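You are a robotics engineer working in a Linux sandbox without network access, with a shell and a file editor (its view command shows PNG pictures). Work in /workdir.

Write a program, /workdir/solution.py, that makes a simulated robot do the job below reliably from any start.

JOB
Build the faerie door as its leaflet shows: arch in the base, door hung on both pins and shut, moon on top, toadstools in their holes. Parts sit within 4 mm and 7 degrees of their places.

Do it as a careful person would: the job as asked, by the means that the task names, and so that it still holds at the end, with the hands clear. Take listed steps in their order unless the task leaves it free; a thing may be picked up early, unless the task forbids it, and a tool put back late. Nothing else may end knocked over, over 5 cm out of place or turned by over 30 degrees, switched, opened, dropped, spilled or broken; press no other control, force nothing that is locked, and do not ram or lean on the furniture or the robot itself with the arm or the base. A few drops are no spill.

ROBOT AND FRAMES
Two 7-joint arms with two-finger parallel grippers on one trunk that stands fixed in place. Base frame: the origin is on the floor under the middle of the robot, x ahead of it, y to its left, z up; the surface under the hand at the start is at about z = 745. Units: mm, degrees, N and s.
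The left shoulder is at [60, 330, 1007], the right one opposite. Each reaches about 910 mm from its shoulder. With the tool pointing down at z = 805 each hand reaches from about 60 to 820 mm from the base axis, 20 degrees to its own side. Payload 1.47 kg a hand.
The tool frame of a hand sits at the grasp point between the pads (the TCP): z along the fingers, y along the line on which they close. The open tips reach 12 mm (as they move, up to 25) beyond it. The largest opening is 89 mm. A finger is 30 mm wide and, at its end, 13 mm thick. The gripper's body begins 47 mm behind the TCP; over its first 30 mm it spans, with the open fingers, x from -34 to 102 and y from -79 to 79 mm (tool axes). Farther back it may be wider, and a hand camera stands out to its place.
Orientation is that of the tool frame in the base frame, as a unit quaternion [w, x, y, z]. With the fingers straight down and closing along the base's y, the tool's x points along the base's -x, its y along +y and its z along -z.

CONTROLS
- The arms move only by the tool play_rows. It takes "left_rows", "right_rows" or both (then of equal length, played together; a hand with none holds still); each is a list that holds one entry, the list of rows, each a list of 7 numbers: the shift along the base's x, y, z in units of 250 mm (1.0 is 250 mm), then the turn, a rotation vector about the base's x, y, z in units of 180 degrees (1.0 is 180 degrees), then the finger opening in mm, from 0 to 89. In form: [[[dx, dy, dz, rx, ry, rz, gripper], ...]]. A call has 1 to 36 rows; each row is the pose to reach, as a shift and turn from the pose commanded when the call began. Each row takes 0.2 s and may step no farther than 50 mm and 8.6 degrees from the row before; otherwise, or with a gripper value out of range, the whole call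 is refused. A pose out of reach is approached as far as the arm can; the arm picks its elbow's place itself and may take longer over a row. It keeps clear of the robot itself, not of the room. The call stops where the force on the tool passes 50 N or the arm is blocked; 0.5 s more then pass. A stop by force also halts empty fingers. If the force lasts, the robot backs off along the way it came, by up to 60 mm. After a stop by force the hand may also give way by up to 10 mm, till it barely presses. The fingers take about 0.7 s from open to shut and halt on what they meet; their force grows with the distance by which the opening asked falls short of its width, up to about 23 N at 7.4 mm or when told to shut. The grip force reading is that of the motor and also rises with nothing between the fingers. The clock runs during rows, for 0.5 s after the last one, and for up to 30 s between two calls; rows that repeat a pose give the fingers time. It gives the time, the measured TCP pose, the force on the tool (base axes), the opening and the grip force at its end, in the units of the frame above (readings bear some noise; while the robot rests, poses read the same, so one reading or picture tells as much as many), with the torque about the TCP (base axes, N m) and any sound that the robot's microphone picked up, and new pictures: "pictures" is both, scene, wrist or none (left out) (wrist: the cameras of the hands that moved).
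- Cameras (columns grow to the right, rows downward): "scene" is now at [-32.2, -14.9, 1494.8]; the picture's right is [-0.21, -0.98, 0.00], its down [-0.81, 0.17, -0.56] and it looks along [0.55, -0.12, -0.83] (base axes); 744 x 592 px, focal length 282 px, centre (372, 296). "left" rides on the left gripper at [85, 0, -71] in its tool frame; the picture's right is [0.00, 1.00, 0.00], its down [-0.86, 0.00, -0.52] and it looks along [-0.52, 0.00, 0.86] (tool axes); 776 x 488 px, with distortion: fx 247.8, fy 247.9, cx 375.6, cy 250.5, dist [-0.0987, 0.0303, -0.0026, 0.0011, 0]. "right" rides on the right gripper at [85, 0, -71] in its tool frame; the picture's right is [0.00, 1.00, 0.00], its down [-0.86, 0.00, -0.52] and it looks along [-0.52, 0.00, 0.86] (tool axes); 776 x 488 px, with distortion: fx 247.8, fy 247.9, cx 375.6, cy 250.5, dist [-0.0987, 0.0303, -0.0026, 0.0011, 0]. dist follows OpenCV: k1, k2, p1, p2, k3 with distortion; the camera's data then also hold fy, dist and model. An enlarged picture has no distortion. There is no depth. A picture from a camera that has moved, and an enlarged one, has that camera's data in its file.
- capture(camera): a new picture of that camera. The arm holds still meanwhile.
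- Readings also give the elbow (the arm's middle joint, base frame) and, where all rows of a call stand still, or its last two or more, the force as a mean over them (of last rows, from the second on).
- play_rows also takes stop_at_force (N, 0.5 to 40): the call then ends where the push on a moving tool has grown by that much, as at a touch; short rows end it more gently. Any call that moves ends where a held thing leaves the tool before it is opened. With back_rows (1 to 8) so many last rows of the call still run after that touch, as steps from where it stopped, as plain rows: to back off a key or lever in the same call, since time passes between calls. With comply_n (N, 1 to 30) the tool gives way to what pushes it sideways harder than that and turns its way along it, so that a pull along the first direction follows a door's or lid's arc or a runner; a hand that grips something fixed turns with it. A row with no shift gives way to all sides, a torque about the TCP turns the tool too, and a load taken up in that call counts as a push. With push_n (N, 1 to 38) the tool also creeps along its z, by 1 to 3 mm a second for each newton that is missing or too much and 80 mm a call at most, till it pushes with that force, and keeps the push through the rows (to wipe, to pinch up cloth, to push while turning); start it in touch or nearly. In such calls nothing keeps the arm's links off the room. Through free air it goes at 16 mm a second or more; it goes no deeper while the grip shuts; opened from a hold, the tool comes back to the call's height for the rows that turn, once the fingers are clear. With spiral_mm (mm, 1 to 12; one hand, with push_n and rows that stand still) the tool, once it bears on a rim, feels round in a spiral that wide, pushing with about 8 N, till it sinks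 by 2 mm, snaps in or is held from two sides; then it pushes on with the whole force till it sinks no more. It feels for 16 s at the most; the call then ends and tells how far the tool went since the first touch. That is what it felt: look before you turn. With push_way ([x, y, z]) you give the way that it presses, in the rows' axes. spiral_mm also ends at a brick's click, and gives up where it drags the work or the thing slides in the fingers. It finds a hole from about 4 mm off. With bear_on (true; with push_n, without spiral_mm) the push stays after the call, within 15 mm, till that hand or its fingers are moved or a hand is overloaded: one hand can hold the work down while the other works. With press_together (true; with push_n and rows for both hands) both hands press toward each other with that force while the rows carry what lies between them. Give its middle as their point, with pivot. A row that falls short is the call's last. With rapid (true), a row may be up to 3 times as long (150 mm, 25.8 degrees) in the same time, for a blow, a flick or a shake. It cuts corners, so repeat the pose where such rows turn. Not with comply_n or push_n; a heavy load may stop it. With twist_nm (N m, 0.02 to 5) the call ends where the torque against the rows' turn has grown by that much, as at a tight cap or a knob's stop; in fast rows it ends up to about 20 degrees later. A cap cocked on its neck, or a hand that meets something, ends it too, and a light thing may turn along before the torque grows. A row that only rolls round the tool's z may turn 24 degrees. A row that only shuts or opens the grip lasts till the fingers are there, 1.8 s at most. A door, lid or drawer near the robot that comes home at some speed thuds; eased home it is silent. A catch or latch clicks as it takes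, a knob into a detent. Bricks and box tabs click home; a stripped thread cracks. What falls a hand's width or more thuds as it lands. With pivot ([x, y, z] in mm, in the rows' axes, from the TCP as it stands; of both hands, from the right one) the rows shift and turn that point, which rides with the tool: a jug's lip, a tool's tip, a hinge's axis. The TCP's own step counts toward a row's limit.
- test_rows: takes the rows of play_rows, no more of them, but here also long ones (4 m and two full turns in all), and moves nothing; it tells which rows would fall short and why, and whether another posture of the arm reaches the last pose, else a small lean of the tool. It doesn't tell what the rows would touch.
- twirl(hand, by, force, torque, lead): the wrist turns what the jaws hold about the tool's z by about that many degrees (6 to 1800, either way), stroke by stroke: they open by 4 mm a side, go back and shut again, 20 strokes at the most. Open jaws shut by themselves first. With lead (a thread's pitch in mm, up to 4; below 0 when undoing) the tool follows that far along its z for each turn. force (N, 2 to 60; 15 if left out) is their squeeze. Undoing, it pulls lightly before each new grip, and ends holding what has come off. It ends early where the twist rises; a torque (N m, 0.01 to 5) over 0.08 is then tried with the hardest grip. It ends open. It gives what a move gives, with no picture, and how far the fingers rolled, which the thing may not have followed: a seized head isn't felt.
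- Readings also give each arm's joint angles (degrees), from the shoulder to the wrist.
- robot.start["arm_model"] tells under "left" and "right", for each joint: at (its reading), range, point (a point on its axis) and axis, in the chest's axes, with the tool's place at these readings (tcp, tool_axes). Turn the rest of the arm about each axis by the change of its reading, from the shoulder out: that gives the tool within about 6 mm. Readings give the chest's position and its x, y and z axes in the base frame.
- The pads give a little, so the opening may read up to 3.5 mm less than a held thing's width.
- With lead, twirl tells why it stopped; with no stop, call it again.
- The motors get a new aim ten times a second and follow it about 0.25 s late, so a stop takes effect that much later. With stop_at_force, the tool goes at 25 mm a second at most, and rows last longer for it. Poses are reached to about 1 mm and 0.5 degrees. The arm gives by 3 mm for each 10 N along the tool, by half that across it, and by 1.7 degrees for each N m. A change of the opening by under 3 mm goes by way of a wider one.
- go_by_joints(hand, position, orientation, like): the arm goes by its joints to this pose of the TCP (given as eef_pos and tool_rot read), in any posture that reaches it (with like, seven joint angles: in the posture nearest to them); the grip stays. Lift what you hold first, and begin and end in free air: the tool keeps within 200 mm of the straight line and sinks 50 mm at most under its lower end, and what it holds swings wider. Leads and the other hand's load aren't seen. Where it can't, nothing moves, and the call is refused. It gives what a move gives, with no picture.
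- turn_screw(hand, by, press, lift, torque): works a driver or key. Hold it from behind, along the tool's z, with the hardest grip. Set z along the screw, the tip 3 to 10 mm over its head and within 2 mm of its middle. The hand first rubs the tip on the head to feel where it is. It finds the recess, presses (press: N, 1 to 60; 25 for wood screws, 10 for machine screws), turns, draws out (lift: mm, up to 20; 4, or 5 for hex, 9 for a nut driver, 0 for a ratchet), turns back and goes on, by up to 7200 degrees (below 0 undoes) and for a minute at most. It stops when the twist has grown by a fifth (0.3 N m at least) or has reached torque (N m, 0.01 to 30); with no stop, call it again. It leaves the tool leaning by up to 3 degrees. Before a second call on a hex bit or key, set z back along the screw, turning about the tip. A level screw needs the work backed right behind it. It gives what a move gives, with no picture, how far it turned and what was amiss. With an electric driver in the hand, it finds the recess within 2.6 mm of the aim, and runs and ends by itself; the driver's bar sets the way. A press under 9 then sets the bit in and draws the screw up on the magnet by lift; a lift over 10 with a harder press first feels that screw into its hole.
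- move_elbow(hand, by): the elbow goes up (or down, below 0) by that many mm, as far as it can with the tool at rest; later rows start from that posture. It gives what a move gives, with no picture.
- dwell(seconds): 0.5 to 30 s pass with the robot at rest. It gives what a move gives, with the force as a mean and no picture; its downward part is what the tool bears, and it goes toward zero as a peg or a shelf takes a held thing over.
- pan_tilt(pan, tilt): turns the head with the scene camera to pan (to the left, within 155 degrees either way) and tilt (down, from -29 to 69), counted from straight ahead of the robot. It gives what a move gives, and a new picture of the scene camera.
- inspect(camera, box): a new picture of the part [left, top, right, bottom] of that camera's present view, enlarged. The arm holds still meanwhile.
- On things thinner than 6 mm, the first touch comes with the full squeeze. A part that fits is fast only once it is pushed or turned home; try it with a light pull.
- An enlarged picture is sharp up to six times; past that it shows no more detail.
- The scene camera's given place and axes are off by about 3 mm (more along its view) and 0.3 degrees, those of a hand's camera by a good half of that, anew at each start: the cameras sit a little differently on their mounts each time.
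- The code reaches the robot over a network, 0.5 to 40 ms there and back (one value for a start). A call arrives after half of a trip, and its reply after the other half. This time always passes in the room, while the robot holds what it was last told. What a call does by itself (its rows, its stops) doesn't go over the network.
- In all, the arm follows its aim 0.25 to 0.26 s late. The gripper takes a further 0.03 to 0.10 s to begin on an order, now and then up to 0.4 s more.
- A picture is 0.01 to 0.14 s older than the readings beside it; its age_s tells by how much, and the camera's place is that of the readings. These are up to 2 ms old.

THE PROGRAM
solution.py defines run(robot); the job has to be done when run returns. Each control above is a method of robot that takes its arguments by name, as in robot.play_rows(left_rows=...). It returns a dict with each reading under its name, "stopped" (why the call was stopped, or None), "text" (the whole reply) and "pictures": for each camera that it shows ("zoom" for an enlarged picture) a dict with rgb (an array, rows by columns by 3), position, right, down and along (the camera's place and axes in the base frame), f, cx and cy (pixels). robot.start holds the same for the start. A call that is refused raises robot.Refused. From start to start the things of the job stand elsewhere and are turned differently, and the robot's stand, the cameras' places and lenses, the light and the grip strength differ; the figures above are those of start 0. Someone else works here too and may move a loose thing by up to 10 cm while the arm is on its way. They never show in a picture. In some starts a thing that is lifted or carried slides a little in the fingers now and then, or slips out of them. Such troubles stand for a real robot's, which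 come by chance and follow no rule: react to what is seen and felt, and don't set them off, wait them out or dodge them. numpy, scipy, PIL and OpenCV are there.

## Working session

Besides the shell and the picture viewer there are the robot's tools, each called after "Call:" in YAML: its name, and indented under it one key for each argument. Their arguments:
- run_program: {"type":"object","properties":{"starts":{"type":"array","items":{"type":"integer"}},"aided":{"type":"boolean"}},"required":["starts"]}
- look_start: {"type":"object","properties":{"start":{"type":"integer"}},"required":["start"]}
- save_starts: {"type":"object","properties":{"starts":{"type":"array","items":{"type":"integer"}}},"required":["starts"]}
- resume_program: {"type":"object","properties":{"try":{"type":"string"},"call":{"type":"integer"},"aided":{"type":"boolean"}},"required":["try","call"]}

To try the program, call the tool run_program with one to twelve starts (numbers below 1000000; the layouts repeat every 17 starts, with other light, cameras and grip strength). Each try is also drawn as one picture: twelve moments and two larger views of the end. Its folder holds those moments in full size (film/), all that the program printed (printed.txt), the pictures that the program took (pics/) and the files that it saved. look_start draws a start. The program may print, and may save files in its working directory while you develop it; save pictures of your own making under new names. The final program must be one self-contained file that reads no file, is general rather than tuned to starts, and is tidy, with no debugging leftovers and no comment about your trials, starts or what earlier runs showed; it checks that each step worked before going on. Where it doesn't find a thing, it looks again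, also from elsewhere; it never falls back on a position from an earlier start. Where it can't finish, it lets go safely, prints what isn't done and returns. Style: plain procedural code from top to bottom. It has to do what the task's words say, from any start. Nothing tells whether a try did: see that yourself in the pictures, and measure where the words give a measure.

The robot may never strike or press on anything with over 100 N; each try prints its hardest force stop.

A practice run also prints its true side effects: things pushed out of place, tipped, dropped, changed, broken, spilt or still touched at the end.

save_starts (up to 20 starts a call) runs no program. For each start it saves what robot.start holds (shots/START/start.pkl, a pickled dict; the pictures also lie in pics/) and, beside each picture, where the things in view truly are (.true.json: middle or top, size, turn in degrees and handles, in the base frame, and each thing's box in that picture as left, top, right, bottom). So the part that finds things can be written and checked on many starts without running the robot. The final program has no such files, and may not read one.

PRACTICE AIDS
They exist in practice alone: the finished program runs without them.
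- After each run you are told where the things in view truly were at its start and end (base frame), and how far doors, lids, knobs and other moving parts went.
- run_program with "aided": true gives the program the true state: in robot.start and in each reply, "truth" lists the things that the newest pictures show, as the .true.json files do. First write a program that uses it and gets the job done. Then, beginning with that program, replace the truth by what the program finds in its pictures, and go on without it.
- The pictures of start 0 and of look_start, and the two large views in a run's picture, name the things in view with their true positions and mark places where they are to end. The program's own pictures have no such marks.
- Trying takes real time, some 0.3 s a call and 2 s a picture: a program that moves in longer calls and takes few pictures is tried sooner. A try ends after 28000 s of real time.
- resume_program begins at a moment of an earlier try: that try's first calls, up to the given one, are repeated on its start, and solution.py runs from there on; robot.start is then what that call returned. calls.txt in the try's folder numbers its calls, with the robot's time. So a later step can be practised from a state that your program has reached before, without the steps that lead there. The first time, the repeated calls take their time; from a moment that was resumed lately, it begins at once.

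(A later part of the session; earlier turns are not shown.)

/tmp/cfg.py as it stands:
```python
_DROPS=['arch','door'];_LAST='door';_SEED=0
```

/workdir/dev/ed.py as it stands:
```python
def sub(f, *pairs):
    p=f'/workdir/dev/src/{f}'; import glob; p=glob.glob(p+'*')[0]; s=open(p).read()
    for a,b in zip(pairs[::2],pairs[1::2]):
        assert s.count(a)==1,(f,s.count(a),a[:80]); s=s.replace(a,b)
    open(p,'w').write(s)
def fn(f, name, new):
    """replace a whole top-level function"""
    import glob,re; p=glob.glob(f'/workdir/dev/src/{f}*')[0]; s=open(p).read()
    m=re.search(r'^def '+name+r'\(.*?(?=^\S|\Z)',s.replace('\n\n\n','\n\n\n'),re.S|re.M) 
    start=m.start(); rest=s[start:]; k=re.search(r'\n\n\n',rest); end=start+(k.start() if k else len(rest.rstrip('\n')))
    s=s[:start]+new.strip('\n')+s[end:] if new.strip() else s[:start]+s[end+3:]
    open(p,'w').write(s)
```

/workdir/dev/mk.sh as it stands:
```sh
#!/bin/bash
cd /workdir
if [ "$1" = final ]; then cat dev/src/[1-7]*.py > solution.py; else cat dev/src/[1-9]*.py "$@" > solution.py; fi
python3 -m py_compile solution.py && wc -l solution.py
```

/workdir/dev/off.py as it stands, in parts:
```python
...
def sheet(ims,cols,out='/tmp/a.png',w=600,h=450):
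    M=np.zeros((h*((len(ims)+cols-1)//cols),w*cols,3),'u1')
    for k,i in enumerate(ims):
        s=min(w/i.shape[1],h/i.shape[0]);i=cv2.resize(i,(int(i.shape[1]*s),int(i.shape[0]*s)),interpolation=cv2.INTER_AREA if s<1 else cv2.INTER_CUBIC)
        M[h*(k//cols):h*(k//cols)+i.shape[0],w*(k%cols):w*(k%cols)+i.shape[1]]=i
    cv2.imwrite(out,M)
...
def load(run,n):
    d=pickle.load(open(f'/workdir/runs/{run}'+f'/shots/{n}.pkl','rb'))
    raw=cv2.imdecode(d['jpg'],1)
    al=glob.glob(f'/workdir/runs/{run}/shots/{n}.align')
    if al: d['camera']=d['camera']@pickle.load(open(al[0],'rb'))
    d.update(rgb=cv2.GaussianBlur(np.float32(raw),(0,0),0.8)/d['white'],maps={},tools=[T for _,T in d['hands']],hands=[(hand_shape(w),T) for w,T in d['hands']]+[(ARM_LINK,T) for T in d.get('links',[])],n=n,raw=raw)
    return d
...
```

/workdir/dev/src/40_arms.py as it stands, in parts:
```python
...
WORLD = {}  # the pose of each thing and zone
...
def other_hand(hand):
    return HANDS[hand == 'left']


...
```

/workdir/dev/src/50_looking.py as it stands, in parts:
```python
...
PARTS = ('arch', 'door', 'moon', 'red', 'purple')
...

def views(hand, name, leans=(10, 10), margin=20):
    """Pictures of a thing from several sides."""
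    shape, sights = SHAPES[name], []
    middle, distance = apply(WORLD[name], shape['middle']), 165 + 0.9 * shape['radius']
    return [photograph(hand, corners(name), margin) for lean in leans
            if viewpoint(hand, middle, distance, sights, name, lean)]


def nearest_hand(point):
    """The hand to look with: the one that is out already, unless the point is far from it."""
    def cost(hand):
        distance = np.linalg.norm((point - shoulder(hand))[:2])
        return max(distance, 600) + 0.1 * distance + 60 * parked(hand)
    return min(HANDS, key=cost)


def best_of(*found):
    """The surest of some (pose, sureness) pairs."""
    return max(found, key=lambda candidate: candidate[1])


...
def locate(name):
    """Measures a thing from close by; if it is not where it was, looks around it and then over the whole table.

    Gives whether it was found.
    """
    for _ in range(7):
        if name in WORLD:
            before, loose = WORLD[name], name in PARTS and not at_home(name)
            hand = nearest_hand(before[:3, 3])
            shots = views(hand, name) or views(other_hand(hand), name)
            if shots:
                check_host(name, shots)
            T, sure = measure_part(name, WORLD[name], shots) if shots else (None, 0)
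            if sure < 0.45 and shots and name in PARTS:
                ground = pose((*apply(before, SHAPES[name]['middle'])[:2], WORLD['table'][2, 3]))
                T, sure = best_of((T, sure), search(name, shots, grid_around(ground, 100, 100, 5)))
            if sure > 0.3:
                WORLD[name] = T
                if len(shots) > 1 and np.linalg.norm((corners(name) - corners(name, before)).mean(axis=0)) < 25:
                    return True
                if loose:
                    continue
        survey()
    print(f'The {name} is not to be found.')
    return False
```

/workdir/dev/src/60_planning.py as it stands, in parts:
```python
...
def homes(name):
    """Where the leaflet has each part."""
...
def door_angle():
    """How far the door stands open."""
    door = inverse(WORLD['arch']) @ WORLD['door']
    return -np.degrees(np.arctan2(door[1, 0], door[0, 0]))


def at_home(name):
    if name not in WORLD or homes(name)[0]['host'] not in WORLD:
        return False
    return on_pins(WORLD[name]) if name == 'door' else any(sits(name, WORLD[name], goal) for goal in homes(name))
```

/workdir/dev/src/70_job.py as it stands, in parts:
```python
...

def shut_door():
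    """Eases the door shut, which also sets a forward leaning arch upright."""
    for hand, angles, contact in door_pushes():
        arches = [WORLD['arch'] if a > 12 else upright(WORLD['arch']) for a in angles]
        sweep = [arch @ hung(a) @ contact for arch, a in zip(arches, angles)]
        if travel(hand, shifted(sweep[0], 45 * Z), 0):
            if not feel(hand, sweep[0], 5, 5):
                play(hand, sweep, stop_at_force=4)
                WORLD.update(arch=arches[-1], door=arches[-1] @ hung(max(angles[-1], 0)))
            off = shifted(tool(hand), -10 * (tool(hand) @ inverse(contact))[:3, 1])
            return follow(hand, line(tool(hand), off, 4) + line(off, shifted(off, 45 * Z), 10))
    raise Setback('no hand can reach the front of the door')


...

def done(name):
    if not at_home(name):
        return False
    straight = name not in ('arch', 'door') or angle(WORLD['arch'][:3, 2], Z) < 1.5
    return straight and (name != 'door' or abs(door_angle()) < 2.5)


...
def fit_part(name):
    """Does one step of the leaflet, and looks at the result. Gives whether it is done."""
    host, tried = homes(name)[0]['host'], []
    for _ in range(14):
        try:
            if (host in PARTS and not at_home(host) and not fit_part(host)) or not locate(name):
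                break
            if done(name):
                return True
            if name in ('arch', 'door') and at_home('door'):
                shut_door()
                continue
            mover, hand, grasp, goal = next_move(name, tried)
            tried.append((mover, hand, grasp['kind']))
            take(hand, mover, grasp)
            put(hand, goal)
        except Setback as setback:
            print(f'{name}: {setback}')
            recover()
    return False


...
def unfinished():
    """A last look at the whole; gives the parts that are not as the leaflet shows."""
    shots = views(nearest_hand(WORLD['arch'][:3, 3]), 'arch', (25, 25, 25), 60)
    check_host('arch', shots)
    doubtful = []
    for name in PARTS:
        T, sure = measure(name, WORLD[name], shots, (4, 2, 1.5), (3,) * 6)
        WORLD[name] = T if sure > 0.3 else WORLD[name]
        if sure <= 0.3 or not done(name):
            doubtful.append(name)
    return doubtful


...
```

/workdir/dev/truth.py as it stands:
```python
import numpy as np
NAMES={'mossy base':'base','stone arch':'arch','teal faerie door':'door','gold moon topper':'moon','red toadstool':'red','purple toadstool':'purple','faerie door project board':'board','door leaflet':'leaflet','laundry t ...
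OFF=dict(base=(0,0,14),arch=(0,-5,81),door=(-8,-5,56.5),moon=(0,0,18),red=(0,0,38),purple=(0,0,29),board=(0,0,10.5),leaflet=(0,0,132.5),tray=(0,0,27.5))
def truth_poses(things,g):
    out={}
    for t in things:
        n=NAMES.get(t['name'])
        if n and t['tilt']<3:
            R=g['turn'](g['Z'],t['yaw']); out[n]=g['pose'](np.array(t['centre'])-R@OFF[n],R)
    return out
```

Call:
run_program:
  starts: [35,36,37,38,39,40,41,42,43,44]

```text
start 35: the program ran to its end; ended at 576 s after 264 calls; force stops 0; side effects: none; picture: runs/020_start35/film.png
truly, at the start (base frame, mm): mossy base middle [437.0, -92.0, 768.0], turned -81.0 degrees; stone arch middle [490.0, 109.0, 835.0], turned -90.0 degrees; teal faerie door middle [382.0, 118.0, 810.0], turned -90.0 degrees; gold moon topper middle [247.0, -91.0, 763.0], turned 95.0 degrees; red toadstool middle [327.0, 129.0, 792.0], turned -171.0 degrees; purple toadstool middle [435.0, -266.0, 774.0], turned -134.0 degrees; faerie door project board middle [426.0, -20.0, 755.0], turned -90.0 degrees; door leaflet middle [727.0, 261.0, 878.0], turned -84.0 degrees; folded green t-shirt middle [407.0, 455.0, 776.0], turned -89.0 degrees; folded green t-shirt middle [417.0, 460.0, 755.0], turned -91.0 degrees
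truly, at the end (base frame, mm): mossy base middle [437.0, -92.0, 768.0], turned -81.0 degrees; stone arch middle [462.0, -88.0, 848.0], turned -81.0 degrees; teal faerie door middle [450.0, -82.0, 842.0], turned -80.0 degrees; gold moon topper middle [468.0, -87.0, 938.0], turned 100.0 degrees; red toadstool middle [422.0, -164.0, 805.0], turned 107.0 degrees; purple toadstool middle [397.0, -24.0, 796.0], turned -135.0 degrees; folded green t-shirt middle [407.0, 455.0, 776.0], turned -89.0 degrees; folded green t-shirt middle [417.0, 460.0, 755.0], turned -91.0 degrees; purple t-shirt middle [431.0, -488.0, 783.0]; laundry tray middle [427.0, -480.0, 772.0], turned -90.0 degrees
red: the red is not where it was
The faerie door is built.
calls 264 pics 101 clock 576.3 real 452

start 36: the program ran to its end; ended at 473 s after 208 calls; force stops 0; side effects: none; picture: runs/020_start36/film.png
truly, at the start (base frame, mm): mossy base middle [494.0, -282.0, 768.0], turned -96.0 degrees; stone arch middle [539.0, -56.0, 835.0], turned -96.0 degrees; teal faerie door middle [432.0, -36.0, 810.0], turned -96.0 degrees; gold moon topper middle [594.0, -32.0, 772.0], turned 75.0 degrees; red toadstool middle [315.0, -289.0, 792.0], turned 171.0 degrees; purple toadstool middle [614.0, -152.0, 774.0], turned -153.0 degrees; purple t-shirt middle [481.0, -638.0, 783.0]; faerie door project board middle [461.0, -178.0, 755.0], turned -96.0 degrees; laundry tray middle [477.0, -630.0, 772.0], turned -90.0 degrees; door leaflet middle [786.0, 27.0, 878.0], turned -93.0 degrees; folded green t-shirt middle [457.0, 305.0, 776.0], turned -89.0 degrees
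truly, at the end (base frame, mm): mossy base middle [494.0, -282.0, 768.0], turned -96.0 degrees; stone arch middle [518.0, -285.0, 848.0], turned -97.0 degrees; teal faerie door middle [509.0, -276.0, 842.0], turned -96.0 degrees; gold moon topper middle [525.0, -285.0, 938.0], turned 82.0 degrees; red toadstool middle [459.0, -347.0, 805.0], turned 87.0 degrees; purple toadstool middle [474.0, -206.0, 796.0], turned -153.0 degrees; folded green t-shirt middle [457.0, 305.0, 776.0], turned -89.0 degrees; folded green t-shirt middle [467.0, 309.0, 755.0], turned -91.0 degrees; half moon middle [422.0, 503.0, 751.0], turned -65.0 degrees; sign letter a middle [337.0, 497.0, 751.0], turned -70.0 degrees
The faerie door is built.
calls 208 pics 81 clock 473.3 real 392

start 37: the program ran to its end; ended at 462 s after 210 calls; force stops 0; side effects: none; picture: runs/020_start37/film.png
truly, at the start (base frame, mm): mossy base middle [504.0, -144.0, 768.0], turned 127.0 degrees; stone arch middle [486.0, 98.0, 835.0], turned -90.0 degrees; teal faerie door middle [378.0, 105.0, 810.0], turned -90.0 degrees; gold moon topper middle [234.0, -71.0, 763.0], turned 49.0 degrees; red toadstool middle [326.0, -48.0, 792.0], turned 18.0 degrees; purple toadstool middle [311.0, 36.0, 783.0], turned 171.0 degrees; faerie door project board middle [424.0, -32.0, 755.0], turned -90.0 degrees; door leaflet middle [737.0, 160.0, 878.0], turned -90.0 degrees; folded green t-shirt middle [407.0, 405.0, 776.0], turned -89.0 degrees
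truly, at the end (base frame, mm): mossy base middle [504.0, -144.0, 768.0], turned 127.0 degrees; stone arch middle [484.0, -159.0, 848.0], turned 127.0 degrees; teal faerie door middle [497.0, -159.0, 842.0], turned 127.0 degrees; gold moon topper middle [479.0, -163.0, 938.0], turned 127.0 degrees; red toadstool middle [484.0, -73.0, 805.0], turned 23.0 degrees; purple toadstool middle [571.0, -186.0, 796.0], turned 169.0 degrees; folded green t-shirt middle [407.0, 405.0, 776.0], turned -89.0 degrees; folded green t-shirt middle [417.0, 409.0, 755.0], turned -91.0 degrees; purple t-shirt middle [431.0, -538.0, 783.0]
The faerie door is built.
calls 210 pics 81 clock 462.2 real 393

start 38: the program ran to its end; ended at 555 s after 258 calls; force stops 0; side effects: none; picture: runs/020_start38/film.png
truly, at the start (base frame, mm): mossy base middle [560.0, -49.0, 768.0], turned -9.0 degrees; stone arch middle [531.0, 184.0, 835.0], turned -90.0 degrees; teal faerie door middle [423.0, 192.0, 810.0], turned -90.0 degrees; gold moon topper middle [463.0, 115.0, 772.0], turned -39.0 degrees; red toadstool middle [462.0, -211.0, 783.0], turned -55.0 degrees; purple toadstool middle [292.0, -29.0, 774.0], turned -140.0 degrees; faerie door project board middle [468.0, 54.0, 755.0], turned -90.0 degrees; purple t-shirt middle [481.0, -438.0, 783.0]; laundry tray middle [477.0, -430.0, 772.0], turned -90.0 degrees; door leaflet middle [762.0, 295.0, 878.0], turned -92.0 degrees; folded green t-shirt middle [457.0, 505.0, 776.0], turned -89.0 degrees
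truly, at the end (base frame, mm): mossy base middle [560.0, -49.0, 768.0], turned -9.0 degrees; stone arch middle [564.0, -25.0, 848.0], turned -9.0 degrees; teal faerie door middle [555.0, -36.0, 842.0], turned -11.0 degrees; gold moon topper middle [566.0, -18.0, 938.0], turned -9.0 degrees; red toadstool middle [623.0, -86.0, 805.0], turned 106.0 degrees; purple toadstool middle [482.0, -67.0, 796.0], turned -140.0 degrees; folded green t-shirt middle [457.0, 505.0, 776.0], turned -89.0 degrees; purple t-shirt middle [481.0, -438.0, 783.0]; folded green t-shirt middle [467.0, 510.0, 755.0], turned -91.0 degrees; laundry tray middle [477.0, -430.0, 772.0], turned -90.0 degrees
red: the red is not where it was
The faerie door is built.
calls 258 pics 99 clock 554.8 real 450

start 39: the program ran to its end; ended at 495 s after 229 calls; force stops 0; side effects: none; picture: runs/020_start39/film.png
truly, at the start (base frame, mm): mossy base middle [509.0, -199.0, 768.0], turned -44.0 degrees; stone arch middle [489.0, 83.0, 835.0], turned -90.0 degrees; teal faerie door middle [380.0, 91.0, 810.0], turned -90.0 degrees; gold moon topper middle [338.0, -303.0, 752.0], turned -138.0 degrees; red toadstool middle [261.0, 58.0, 783.0], turned -77.0 degrees; purple toadstool middle [442.0, -33.0, 783.0], turned -170.0 degrees; faerie door project board middle [424.0, -47.0, 755.0], turned -90.0 degrees; purple t-shirt middle [431.0, -538.0, 783.0]; laundry tray middle [427.0, -530.0, 772.0], turned -90.0 degrees; door leaflet middle [693.0, 227.0, 878.0], turned -88.0 degrees
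truly, at the end (base frame, mm): mossy base middle [509.0, -199.0, 768.0], turned -44.0 degrees; stone arch middle [526.0, -182.0, 848.0], turned -44.0 degrees; teal faerie door middle [513.0, -184.0, 842.0], turned -44.0 degrees; gold moon topper middle [530.0, -177.0, 938.0], turned -45.0 degrees; red toadstool middle [539.0, -267.0, 805.0], turned -76.0 degrees; purple toadstool middle [437.0, -168.0, 796.0], turned -168.0 degrees; folded green t-shirt middle [407.0, 405.0, 776.0], turned -89.0 degrees; folded green t-shirt middle [417.0, 410.0, 755.0], turned -91.0 degrees; purple t-shirt middle [431.0, -538.0, 783.0]
The faerie door is built.
calls 229 pics 84 clock 495.1 real 413

start 40: the program ran to its end; ended at 570 s after 256 calls; force stops 0; side effects: none; picture: runs/020_start40/film.png
truly, at the start (base frame, mm): mossy base middle [626.0, -206.0, 768.0], turned -68.0 degrees; stone arch middle [580.0, 40.0, 835.0], turned -90.0 degrees; teal faerie door middle [472.0, 48.0, 810.0], turned -90.0 degrees; gold moon topper middle [341.0, -272.0, 760.0], turned -156.0 degrees; red toadstool middle [379.0, -313.0, 766.0], turned -175.0 degrees; purple toadstool middle [338.0, -204.0, 774.0], turned 13.0 degrees; faerie door project board middle [517.0, -90.0, 755.0], turned -90.0 degrees; purple t-shirt middle [531.0, -588.0, 783.0]; laundry tray middle [527.0, -580.0, 772.0], turned -90.0 degrees
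truly, at the end (base frame, mm): mossy base middle [626.0, -206.0, 768.0], turned -68.0 degrees; stone arch middle [649.0, -197.0, 848.0], turned -68.0 degrees; teal faerie door middle [636.0, -194.0, 842.0], turned -67.0 degrees; gold moon topper middle [655.0, -195.0, 938.0], turned -68.0 degrees; red toadstool middle [627.0, -279.0, 805.0], turned 167.0 degrees; purple toadstool middle [571.0, -148.0, 796.0], turned 71.0 degrees; folded green t-shirt middle [507.0, 356.0, 776.0], turned -89.0 degrees; folded green t-shirt middle [517.0, 360.0, 755.0], turned -91.0 degrees; sign letter a middle [387.0, 547.0, 751.0], turned -70.0 degrees
The faerie door is built.
calls 256 pics 93 clock 570.0 real 471

start 41: the program ran to its end; ended at 630 s after 253 calls; force stops 0; side effects: none; picture: runs/020_start41/film.png
truly, at the start (base frame, mm): mossy base middle [614.0, -78.0, 768.0], turned 91.0 degrees; stone arch middle [580.0, 140.0, 835.0], turned -90.0 degrees; teal faerie door middle [472.0, 148.0, 810.0], turned -90.0 degrees; gold moon topper middle [346.0, 112.0, 763.0], turned -75.0 degrees; red toadstool middle [479.0, 57.0, 792.0], turned 71.0 degrees; purple toadstool middle [378.0, -123.0, 783.0], turned -103.0 degrees; faerie door project board middle [517.0, 10.0, 755.0], turned -90.0 degrees; folded green t-shirt middle [507.0, 456.0, 776.0], turned -89.0 degrees; folded green t-shirt middle [517.0, 460.0, 755.0], turned -91.0 degrees; purple t-shirt middle [531.0, -488.0, 783.0]; laundry tray middle [527.0, -480.0, 772.0], turned -90.0 degrees; door leaflet middle [822.0, 100.0, 878.0], turned -91.0 degrees
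truly, at the end (base frame, mm): mossy base middle [614.0, -78.0, 768.0], turned 91.0 degrees; stone arch middle [590.0, -79.0, 848.0], turned 91.0 degrees; teal faerie door middle [600.0, -86.0, 842.0], turned 92.0 degrees; gold moon topper middle [583.0, -79.0, 938.0], turned -88.0 degrees; red toadstool middle [640.0, -9.0, 805.0], turned 96.0 degrees; purple toadstool middle [645.0, -151.0, 796.0], turned -102.0 degrees; folded green t-shirt middle [507.0, 456.0, 776.0], turned -89.0 degrees; folded green t-shirt middle [517.0, 460.0, 755.0], turned -91.0 degrees; purple t-shirt middle [531.0, -488.0, 783.0]
The faerie door is built.
calls 253 pics 93 clock 629.7 real 487

start 42: the program ran to its end; ended at 502 s after 230 calls; force stops 0; side effects: none; picture: runs/020_start42/film.png
truly, at the start (base frame, mm): mossy base middle [490.0, -262.0, 768.0], turned -97.0 degrees; stone arch middle [521.0, 8.0, 835.0], turned -90.0 degrees; teal faerie door middle [413.0, 15.0, 810.0], turned -90.0 degrees; gold moon topper middle [633.0, -165.0, 763.0], turned 58.0 degrees; red toadstool middle [638.0, -81.0, 783.0], turned 9.0 degrees; purple toadstool middle [373.0, -399.0, 774.0], turned -138.0 degrees; folded green t-shirt middle [457.0, 305.0, 776.0], turned -89.0 degrees; faerie door project board middle [459.0, -123.0, 755.0], turned -90.0 degrees; folded green t-shirt middle [467.0, 310.0, 755.0], turned -91.0 degrees; door leaflet middle [786.0, 111.0, 878.0], turned -91.0 degrees; purple t-shirt middle [481.0, -638.0, 783.0]; laundry tray middle [477.0, -630.0, 772.0], turned -90.0 degrees
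truly, at the end (base frame, mm): mossy base middle [490.0, -262.0, 768.0], turned -97.0 degrees; stone arch middle [514.0, -266.0, 848.0], turned -97.0 degrees; teal faerie door middle [505.0, -256.0, 842.0], turned -97.0 degrees; gold moon topper middle [521.0, -266.0, 938.0], turned 83.0 degrees; red toadstool middle [455.0, -327.0, 805.0], turned 10.0 degrees; purple toadstool middle [470.0, -185.0, 796.0], turned -84.0 degrees; folded green t-shirt middle [457.0, 305.0, 776.0], turned -89.0 degrees; folded green t-shirt middle [467.0, 310.0, 755.0], turned -91.0 degrees; half moon middle [422.0, 503.0, 751.0], turned -65.0 degrees; sign letter a middle [337.0, 497.0, 751.0], turned -70.0 degrees
The faerie door is built.
calls 230 pics 83 clock 502.4 real 424

start 43: the program ran to its end; ended at 489 s after 223 calls; force stops 0; side effects: none; picture: runs/020_start43/film.png
truly, at the start (base frame, mm): mossy base middle [633.0, -77.0, 768.0], turned -22.0 degrees; stone arch middle [582.0, 199.0, 835.0], turned -90.0 degrees; teal faerie door middle [473.0, 207.0, 810.0], turned -90.0 degrees; gold moon topper middle [343.0, 49.0, 763.0], turned 48.0 degrees; red toadstool middle [444.0, 106.0, 792.0], turned 72.0 degrees; purple toadstool middle [353.0, -148.0, 774.0], turned -32.0 degrees; folded green t-shirt middle [507.0, 506.0, 776.0], turned -89.0 degrees; faerie door project board middle [519.0, 69.0, 755.0], turned -90.0 degrees; folded green t-shirt middle [517.0, 510.0, 755.0], turned -91.0 degrees; door leaflet middle [807.0, 267.0, 878.0], turned -96.0 degrees
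truly, at the end (base frame, mm): mossy base middle [633.0, -77.0, 768.0], turned -22.0 degrees; stone arch middle [643.0, -53.0, 848.0], turned -22.0 degrees; teal faerie door middle [631.0, -60.0, 842.0], turned -21.0 degrees; gold moon topper middle [645.0, -47.0, 938.0], turned -22.0 degrees; red toadstool middle [686.0, -127.0, 805.0], turned 73.0 degrees; purple toadstool middle [554.0, -77.0, 796.0], turned -37.0 degrees; folded green t-shirt middle [507.0, 506.0, 776.0], turned -89.0 degrees; purple t-shirt middle [531.0, -438.0, 783.0]; folded green t-shirt middle [517.0, 510.0, 755.0], turned -91.0 degrees
The faerie door is built.
calls 223 pics 81 clock 488.6 real 423

start 44: the program ran to its end; ended at 475 s after 204 calls; force stops 0; side effects: none; picture: runs/020_start44/film.png
truly, at the start (base frame, mm): mossy base middle [571.0, -259.0, 768.0], turned -26.0 degrees; stone arch middle [530.0, 40.0, 835.0], turned -90.0 degrees; teal faerie door middle [422.0, 48.0, 810.0], turned -90.0 degrees; gold moon topper middle [442.0, -49.0, 772.0], turned 76.0 degrees; red toadstool middle [307.0, -134.0, 783.0], turned -164.0 degrees; purple toadstool middle [391.0, -312.0, 783.0], turned -21.0 degrees; faerie door project board middle [467.0, -90.0, 755.0], turned -90.0 degrees; door leaflet middle [779.0, 113.0, 878.0], turned -95.0 degrees; folded green t-shirt middle [457.0, 355.0, 776.0], turned -89.0 degrees; folded green t-shirt middle [467.0, 360.0, 755.0], turned -91.0 degrees
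truly, at the end (base frame, mm): mossy base middle [571.0, -259.0, 768.0], turned -26.0 degrees; stone arch middle [582.0, -236.0, 848.0], turned -25.0 degrees; teal faerie door middle [570.0, -242.0, 842.0], turned -25.0 degrees; gold moon topper middle [584.0, -231.0, 938.0], turned 156.0 degrees; red toadstool middle [622.0, -312.0, 805.0], turned 106.0 degrees; purple toadstool middle [492.0, -253.0, 796.0], turned -21.0 degrees; folded green t-shirt middle [457.0, 355.0, 776.0], turned -89.0 degrees; folded green t-shirt middle [467.0, 360.0, 755.0], turned -91.0 degrees; half moon middle [422.0, 553.0, 751.0], turned -65.0 degrees; sign letter a middle [337.0, 547.0, 751.0], turned -70.0 degrees
The faerie door is built.
calls 204 pics 81 clock 475.1 real 399
```

```bash
cd /workdir; cat > dev/judge.py <<'EOF'
"""each input line: start, base x y yaw, arch x y z yaw, door x y z yaw, moon x y z yaw, red x y z, purple x y z"""
import sys,numpy as np
P=dict(arch=(0,25.7,848),door=(-7.9,14.65,842),moon=(0,32,938),red=(68,-26,805),purple=(-73.9,-28,796))
for l in sys.stdin:
    v=[float(w) for w in l.split()]
    if not v: continue
    s,bx,by,a=v[:4];v=v[4:];c,si=np.cos(np.radians(a)),np.sin(np.radians(a));out=[];ok=True
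    for n,(x,y,z) in P.items():
        p,v=v[:3],v[3:];d=np.linalg.norm(np.array(p)-(bx+c*x-si*y,by+si*x+c*y,z));t=0
        if n in('arch','door','moon'):
            m=180 if n=='moon' else 360;t=(v[0]-a+m/2)%m-m/2;v=v[1:]
        out.append(f'{n} {d:.1f}mm {t:+.0f}d');ok&=d<4 and abs(t)<7
    print(int(s),'OK ' if ok else 'BAD',' | '.join(out))
EOF
python3 dev/judge.py <<'EOF'
35 437 -92 -81 462 -88 848 -81 450 -82 842 -80 468 -87 938 100 422 -164 805 397 -24 796
36 494 -282 -96 518 -285 848 -97 509 -276 842 -96 525 -285 938 82 459 -347 805 474 -206 796
37 504 -144 127 484 -159 848 127 497 -159 842 127 479 -163 938 127 484 -73 805 571 -186 796
38 560 -49 -9 564 -25 848 -9 555 -36 842 -11 566 -18 938 -9 623 -86 805 482 -67 796
39 509 -199 -44 526 -182 848 -44 513 -184 842 -44 530 -177 938 -45 539 -267 805 437 -168 796
40 626 -206 -68 649 -197 848 -68 636 -194 842 -67 655 -195 938 -68 627 -279 805 571 -148 796
41 614 -78 91 590 -79 848 91 600 -86 842 92 583 -79 938 -88 640 -9 805 645 -151 796
42 490 -262 -97 514 -266 848 -97 505 -256 842 -97 521 -266 938 83 455 -327 805 470 -185 796
43 633 -77 -22 643 -53 848 -22 631 -60 842 -21 645 -47 938 -22 686 -127 805 554 -77 796
44 571 -259 -26 582 -236 848 -25 570 -242 842 -25 584 -231 938 156 622 -312 805 492 -253 796
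EOF
python3 dev/stat.py 020 600; grep -h "measure base" runs/020_start*/log.txt | awk '$1<40' | grep -o "sure [0-9.]*" | sort | awk '{print $2}' | tr '\n' ' '
cat > /tmp/v.py <<'EOF'
exec(open('/workdir/dev/off.py').read())
ims=[]
for run in ('020_start35','020_start37'):
    n=max(int(f.split('/')[-1][:-4]) for f in glob.glob(f'/workdir/runs/{run}/shots/*.pkl'))
    for k in (n-2,n-1,n): ims.append(load(run,k)['raw'][...,::-1])
sheet(ims,3)
EOF
python3 /tmp/v.py
```

```text
35 OK  arch 0.4mm +0d | door 0.3mm +1d | moon 0.6mm +1d | red 0.8mm +0d | purple 1.0mm +0d
36 OK  arch 1.6mm -1d | door 0.5mm +0d | moon 0.9mm -2d | red 2.0mm +0d | purple 0.4mm +0d
37 OK  arch 0.7mm +0d | door 0.1mm +0d | moon 0.6mm +0d | red 1.1mm +0d | purple 0.2mm +0d
38 OK  arch 1.4mm +0d | door 2.8mm -2d | moon 1.2mm +0d | red 0.7mm +0d | purple 2.0mm +0d
39 OK  arch 1.7mm +0d | door 1.1mm +0d | moon 1.6mm -1d | red 2.2mm +0d | purple 0.6mm +0d
40 OK  arch 1.0mm +0d | door 1.0mm +1d | moon 1.2mm +0d | red 0.4mm +0d | purple 1.4mm +0d
41 OK  arch 1.8mm +0d | door 0.5mm +1d | moon 1.1mm +1d | red 1.3mm +0d | purple 1.8mm +0d
42 OK  arch 1.7mm +0d | door 0.5mm +0d | moon 0.8mm +0d | red 1.1mm +0d | purple 1.2mm +0d
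43 OK  arch 0.4mm +0d | door 0.5mm +1d | moon 0.3mm +0d | red 0.5mm +0d | purple 1.7mm +0d
44 OK  arch 0.3mm +1d | door 0.5mm +1d | moon 1.3mm +2d | red 1.3mm +0d | purple 1.3mm +0d
020_start35 survey |arch:l(0,0,0) MISS[15.3] ok[2.5] |door:l(0,0,0) ok[2.9] shut_door |moon:l(2,0,180) ok[2.3] |red:r(0,0,180) !!the red is not where it was survey |red:l(0,-40,0) ok[13.7 1.6] |purple:r(0,0,0) ok[2.7] left[]
020_start36 survey |arch:r(0,0,0) ok[2.2] |door:r(0,0,0) ok[2.7] shut_door |moon:r(2,0,0) ok[2.6] |red:r(0,-10,180) ok[3.2] |purple:r(0,0,0) ok[3.] left[]
020_start37 survey |arch:l(0,0,0) ok[2.8] |door:r(0,0,0) ok[3.5] shut_door |moon:l(1,0,180) ok[2.8] |red:r(0,0,0) ok[2.3] |purple:r(0,0,180) ok[2.8] left[]
020_start38 survey |arch:l(0,0,0) ok[2.6] |door:l(0,0,0) ok[2.6] shut_door |moon:l(2,0,180) MISS[10.5] ok[2.3] |red:r(0,0,0) !!the red is not where it was |red:r(0,-70,180) ok[2.] |purple:r(0,0,0) ok[4.1 3.] left[]
020_start39 survey |arch:r(0,0,0) ok[2.9] |door:r(0,0,0) ok[2.8] shut_door |moon:r(2,-70,0) slid(2mm,5d) ok[2.4] |red:r(0,0,0) ok[2.7] |purple:r(0,0,0) ok[12.4 3.4] left[]
020_start40 survey |arch:r(0,0,0) ok[2.8] |door:r(0,0,0) ok[3.6] shut_door |red:r(1,-80,180) toboard ok[2.4] |moon:l(1,50,180) ok[3.] |red:r(0,-40,180) ok[2.5] |purple:r(0,-10,0) ok[2.8] left[]
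020_start41 survey |arch:l(0,0,0) ok[2.7] |door:r(0,0,0) ok[2.7] shut_door |moon:r(2,0,0) ok[2.2] |red:l(0,-40,180) ok[1.4] |purple:r(0,0,0) ok[2.5] left[arch,door,moon,red,purple] left[]
020_start42 survey |arch:r(0,0,0) ok[2.5] |door:r(0,0,0) ok[3.] shut_door |moon:r(1,0,0) ok[2.4] |red:r(0,0,180) ok[2.7] |purple:r(0,-10,180) ok[2.6] left[]
020_start43 survey |arch:l(0,-20,0) ok[2.4] |door:l(0,0,0) ok[3.1] shut_door |moon:r(2,0,0) ok[2.3] |red:r(0,0,0) ok[2.6] |purple:r(0,0,0) ok[2.9] left[]
020_start44 survey |arch:r(0,0,0) ok[2.5] |door:r(0,0,0) ok[3.1] shut_door |moon:r(2,0,0) ok[2.7] |red:r(0,10,0) ok[0.7] |purple:r(0,0,0) ok[2.6] left[]
                                                                                          0.50 0.52 0.54 0.55 0.59 0.60 0.63 0.65 0.67 0.68 0.70 0.70 0.70 0.71 0.71 0.72 0.72 0.73 0.73 0.73 0.73 0.74 0.74 0.74 0.74 0.75 0.75 0.75 0.76 0.76 0.76 0.76 0.76 0.76 0.77 0.77 0.77 0.77 0.77 0.77 0.77 0.77 0.77 0.77 0.78 0.78 0.78 0.78 0.78 0.79 0.79 0.79 0.79 0.79 0.80 0.80 0.80 0.80 0.81 0.81 0.81 0.81 0.81 0.81 0.81 0.81 0.82 0.82 0.82 0.82 0.82 0.82 0.82 0.83 0.83 0.84 0.84 0.86 0.86 0.86 0.86 0.87 0.88 0.88 0.91 0.92 0.92 0.93 0.93 0.94 
```

View /tmp/a.png

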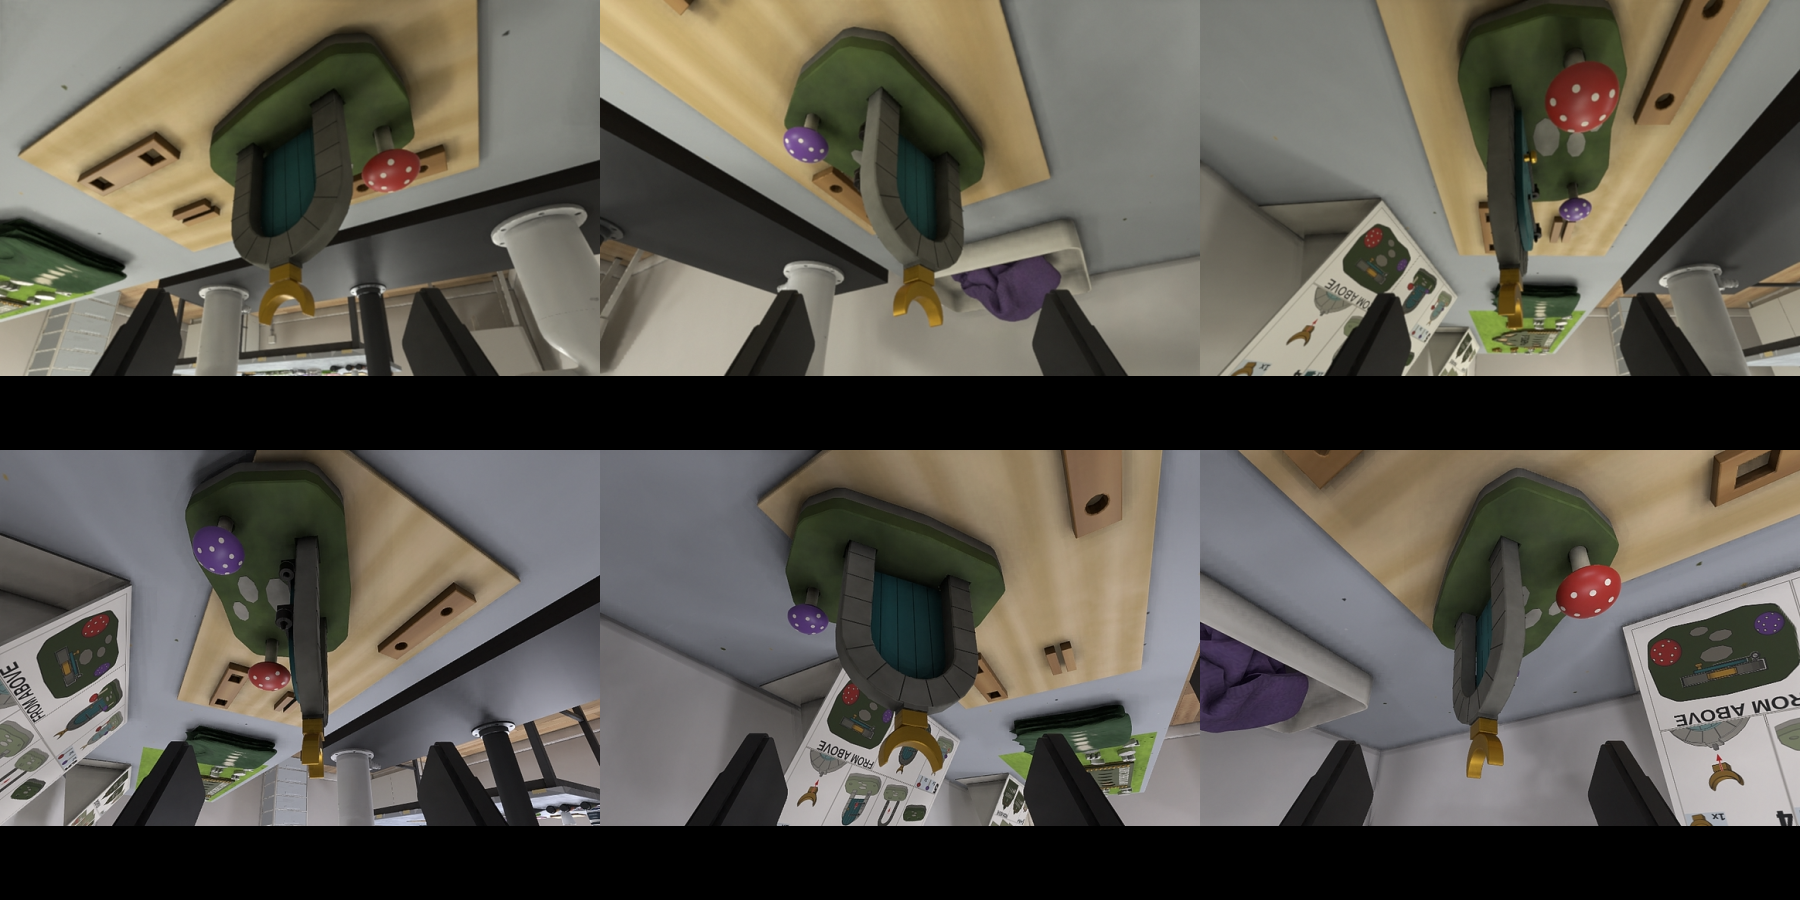

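```bash
cd /workdir; grep -n -A14 "shut_door" runs/020_start38/log.txt | cut -c1-200 | head -24; grep "door_angle\|END\|measure door" runs/020_start38/log.txt | cut -c1-170 | tail -12; echo; grep -A26 -m1 "unfinished" runs/020_start41/log.txt | cut -c1-200
```

```text
131:109  226s   shut_door 
132-109  226s    door_angle -> 69.65 (0.0s)
133-111  232s    play l 37 <498.0,-84.9,945.7 yaw-179.7 z(0.170,0.012,-0.99)> e [-0.4  0.3  0.4] 0.3 F [ 0.  -0.5 -0.7] w 0.0 q [   5   32   53   92  -37   66 -113]   
134-112  234s    play l 10 <498.0,-84.9,900.7 yaw-179.7 z(0.170,0.012,-0.99)> e [-0.7  1.8 -0.2] 0.2 F [ 0.3  0.6 -0.2] w 0.0 q [   5   34   51   96  -40   60 -111] 5  
135-113  240s    play l 29 <565.7,-53.9,901.1 yaw-94.9 z(0.015,0.173,-0.98)> e [-0.5 -1.2  0.3] 0.2 F [-0.2  0.3  0.2] w 0.0 q [ 22  45  30  66 -29  81 -42] 4  
136-114  242s    play l 11 <564.3,-65.1,946.4 yaw-95.0 z(0.019,0.174,-0.98)> e [-0.2 -0.3  0.2] 0.0 F [-1.3 -0.6 -0.4] w 0.0 q [ 26  46  30  57 -28  89 -44]   
137-114  242s   locate door 
138-115  244s    play l 11 <546.3,-61.3,971.7 yaw-120.0 z(0.129,0.224,-0.97)> e [ 1.  -0.   0.8] 0.3 F [-0.2 -0.5 -0.4] w 88.6 q [ 24  39  33  66 -34  87 -64]   
139-117  248s    play l 21 <560.5,-33.1,975.6 yaw-30.0 z(0.000,0.000,-1.00)> e [-0.9  0.5 -1. ] 0.4 F [ 0.  -0.3  0.3] w 88.6 q [ 18  32  25  76 -13  76  13]   
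140-118  249s    measure arch [#41,#42] <565.2,-18.4,769.2 yaw-8.2 z(0.001,0.002,1.00)> sure 0.66 moved [3.2 0.3] 
141-118  249s    measure arch [#41,#42] <565.2,-18.4,769.1 yaw-8.3 z(0.001,0.002,1.00)> sure 0.67 moved [3.2 0.4] 
142-118  249s    measure door [#41,#42] <562.3,-32.0,786.4 yaw-10.0 z(0.024,0.004,1.00)> sure 0.77 moved [2.  2.1] 
143-118  249s    measure door [#41,#42] <562.3,-32.0,786.3 yaw170.1 z(0.024,0.003,1.00)> sure 0.63 moved [2.  2.1] 
144-118  249s   locate -> True
145-118  249s   door_angle -> 1.69 (0.0s)
109  226s   door_angle -> 69.65 (0.0s)
109  226s    door_angle -> 69.65 (0.0s)
118  249s    measure door [#41,#42] <562.3,-32.0,786.4 yaw-10.0 z(0.024,0.004,1.00)> sure 0.77 moved [2.  2.1] 
118  249s    measure door [#41,#42] <562.3,-32.0,786.3 yaw170.1 z(0.024,0.003,1.00)> sure 0.63 moved [2.  2.1] 
118  249s   door_angle -> 1.69 (0.0s)
256  447s   measure door [#97,#98,#99] <561.6,-32.6,787.2 yaw-10.7 z(0.015,0.002,1.00)> sure 0.51 moved [1.2 0.9] 
256  447s   door_angle -> 2.31 (0.0s)
258  450s  END arch <-0.0,32.2,13.6 yaw-0.1 z(0.004,0.002,1.00)>
258  450s  END door <-1.1,-14.3,18.3 yaw-2.3 z(0.011,0.002,1.00)>
258  450s  END moon <0.0,0.3,152.7 yaw179.8 z(-0.001,0.002,1.00)>
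258  450s  END red <63.0,-25.7,12.3 yaw179.7 z(0.066,0.003,1.00)>
258  450s  END purple <-75.1,-26.3,12.5 yaw-0.3 z(0.019,-0.034,1.00)>

214  416s  unfinished 
214  416s   route <661.7,-140.1,937.2 yaw29.7 z(-0.229,-0.126,-0.97)> <540.4,-4.3,987.4 yaw120.0 z(0.250,-0.433,-0.87)> None 0.1s
214  416s   route <661.7,-140.1,937.2 yaw29.7 z(-0.229,-0.126,-0.97)> <582.6,-165.5,987.4 yaw-90.0 z(0.000,0.500,-0.87)> None 0.2s
214  417s   route <661.7,-140.1,937.2 yaw29.7 z(-0.229,-0.126,-0.97)> <508.6,-35.7,987.4 yaw150.0 z(0.433,-0.250,-0.87)> None 0.2s
214  417s   route <661.7,-140.1,937.2 yaw29.7 z(-0.229,-0.126,-0.97)> <496.8,-78.7,987.4 yaw180.0 z(0.500,0.000,-0.87)> None 0.2s
214  417s   route <661.7,-140.1,937.2 yaw29.7 z(-0.229,-0.126,-0.97)> <540.4,-4.3,987.4 yaw120.0 z(0.250,-0.433,-0.87)> None 0.1s
214  417s   route <661.7,-140.1,937.2 yaw29.7 z(-0.229,-0.126,-0.97)> <582.6,-165.5,987.4 yaw-90.0 z(0.000,0.500,-0.87)> None 0.2s
214  417s   route <661.7,-140.1,937.2 yaw29.7 z(-0.229,-0.126,-0.97)> <508.6,-35.7,987.4 yaw150.0 z(0.433,-0.250,-0.87)> None 0.1s
214  418s   route <661.7,-140.1,937.2 yaw29.7 z(-0.229,-0.126,-0.97)> <496.8,-78.7,987.4 yaw180.0 z(0.500,0.000,-0.87)> None 0.2s
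214  418s   route <661.7,-140.1,937.2 yaw29.7 z(-0.229,-0.126,-0.97)> <540.4,-4.3,987.4 yaw120.0 z(0.250,-0.433,-0.87)> None 0.1s
214  418s   route <661.7,-140.1,937.2 yaw29.7 z(-0.229,-0.126,-0.97)> <582.6,-165.5,987.4 yaw-90.0 z(0.000,0.500,-0.87)> None 0.2s
214  418s   route <661.7,-140.1,937.2 yaw29.7 z(-0.229,-0.126,-0.97)> <508.6,-35.7,987.4 yaw150.0 z(0.433,-0.250,-0.87)> None 0.2s
214  418s   route <661.7,-140.1,937.2 yaw29.7 z(-0.229,-0.126,-0.97)> <496.8,-78.7,987.4 yaw180.0 z(0.500,0.000,-0.87)> None 0.3s
214  418s   measure base [] <615.2,-77.9,754.2 yaw91.5 z(-0.000,0.000,1.00)> sure 0.00 moved [0. 0.] 
214  418s   measure base [] <615.2,-77.9,754.2 yaw91.5 z(-0.000,0.000,1.00)> sure 0.00 moved [0. 0.] 
214  418s   measure arch [] <583.2,-79.1,767.7 yaw91.6 z(-0.002,-0.000,1.00)> sure 0.00 moved [0. 0.] 
214  418s   measure door [] <594.9,-79.5,785.1 yaw91.9 z(-0.005,0.021,1.00)> sure 0.00 moved [0. 0.] 
214  418s   measure moon [] <583.0,-79.0,920.5 yaw91.7 z(-0.004,0.003,1.00)> sure 0.00 moved [0. 0.] 
214  418s   measure red [] <639.2,-9.9,765.6 yaw11.4 z(0.004,0.007,1.00)> sure 0.00 moved [0. 0.] 
214  418s   measure purple [] <645.7,-151.2,766.6 yaw-128.5 z(-0.005,0.000,1.00)> sure 0.00 moved [0. 0.] 
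214  418s  unfinished -> [arch,door,moon,red,purple]
214  418s  fit_part arch 
214  418s   locate arch 
214  419s    route <661.7,-140.1,937.2 yaw29.7 z(-0.229,-0.126,-0.97)> <542.3,-55.1,1005.0 yaw150.0 z(0.224,-0.129,-0.97)> None 0.2s
214  419s    route <661.7,-140.1,937.2 yaw29.7 z(-0.229,-0.126,-0.97)> <583.5,-31.8,1005.0 yaw90.0 z(-0.000,-0.259,-0.97)> None 0.3s
214  420s    route <661.7,-140.1,937.2 yaw29.7 z(-0.229,-0.126,-0.97)> <559.8,-37.9,1005.0 yaw120.0 z(0.129,-0.224,-0.97)> None 0.3s
214  420s    route <661.7,-140.1,937.2 yaw29.7 z(-0.229,-0.126,-0.97)> <535.7,-78.7,1005.0 yaw180.0 z(0.259,0.000,-0.97)> None 0.3s
```

```bash
cd /workdir; cat > /tmp/e.py <<'EOF'
exec(open('/workdir/dev/ed.py').read())
sub('50','''def best_of(''','''def close_views(name, leans=(10, 10), margin=20):
    """Like views, with the nearest hand, or with the other where that one finds no way."""
    hand = nearest_hand(WORLD[name][:3, 3])
    return views(hand, name, leans, margin) or views(other_hand(hand), name, leans, margin)


def best_of(''',
'''            before, loose = WORLD[name], name in PARTS and not at_home(name)
            hand = nearest_hand(before[:3, 3])
            shots = views(hand, name) or views(other_hand(hand), name)
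''','''            before, loose, shots = WORLD[name], name in PARTS and not at_home(name), close_views(name)
''',
"def views(hand, name, leans=(10, 10), margin=20):","def views(hand, name, leans, margin=20):")
sub('70',"views(nearest_hand(WORLD['arch'][:3, 3]), 'arch', (25, 25, 25), 60)","close_views('arch', (25, 25, 25), 60)",
"def done(name):\n",'''def done(name, ajar=2.5):
    """Whether a part is in its place, with the arch upright and the door open by less than ajar."""
''',"abs(door_angle()) < 2.5)","abs(door_angle()) < ajar)",
"    host, tried = homes(name)[0]['host'], []\n","    host, tried, pushes = homes(name)[0]['host'], [], 0\n",
"            if done(name):\n                return True","            if done(name, 1.3 if pushes < 2 else 2.5):\n                return True",
"                shut_door()\n                continue","                pushes += 1\n                shut_door()\n                continue")
EOF
python3 /tmp/e.py; cat dev/exp_drop.py; grep -h "door_angle" runs/0{18,19,20}_start*/log.txt | awk '{print $5}' | awk '$1<10' | sort -n | tr '\n' ' '
```

```text
# ======== practice: let go of some parts once in mid-carry
_DROP = set(_DROPS)
_follow = follow
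def follow(hand, poses, opening=None):
    import sys
    if hand in HELD and HELD[hand][0] in _DROP and sys._getframe(1).f_code.co_name == 'travel':
        name = HELD[hand][0]; _DROP.discard(name)
        rng = np.random.default_rng(int(abs(STATE['robot'].start['left_eef_pos'][0]) * 10) + len(name) + _SEED)
        k = max(1, int(len(poses) * rng.uniform(0, 0.95)))
        play(hand, poses[:k]); _log('DROP', name, k, len(poses), _d(tool(hand) @ HELD[hand][1])); HELD.pop(hand)
        play(hand, [tool(hand)] * 2 + poses[k:k + 3], min(89, STATE[hand + '_grip_width'] + 8))
        raise Setback(f'the {name} was let go')
    return _follow(hand, poses, opening)
_fit_part = fit_part
def fit_part(name):
    ok = _fit_part(name)
    if name == _LAST or not ok: raise RuntimeError(f'practice over {name} {ok}')
    return ok
-1.19 -1.09 -1.05 -1.00 -1.00 -0.99 -0.94 -0.93 -0.91 -0.91 -0.88 -0.88 -0.82 -0.81 -0.80 -0.78 -0.78 -0.75 -0.74 -0.74 -0.74 -0.72 -0.71 -0.70 -0.69 -0.68 -0.68 -0.66 -0.64 -0.59 -0.56 -0.55 -0.54 -0.51 -0.49 -0.44 -0.39 -0.38 -0.37 -0.31 -0.31 -0.26 -0.21 -0.19 -0.14 -0.10 -0.09 -0.02 0.08 0.10 0.16 0.20 0.25 0.28 0.33 0.67 1.69 2.31 
```

```bash
cd /workdir; sed -i 's/abs(door_angle()) < ajar)/-4 < door_angle() < ajar)/' dev/src/70_job.py; echo "_DROPS=['moon','red','purple'];_LAST='none';_SEED=0" > /tmp/cfg.py; dev/mk.sh /tmp/cfg.py dev/exp_drop.py
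```

```text
1933 solution.py
```

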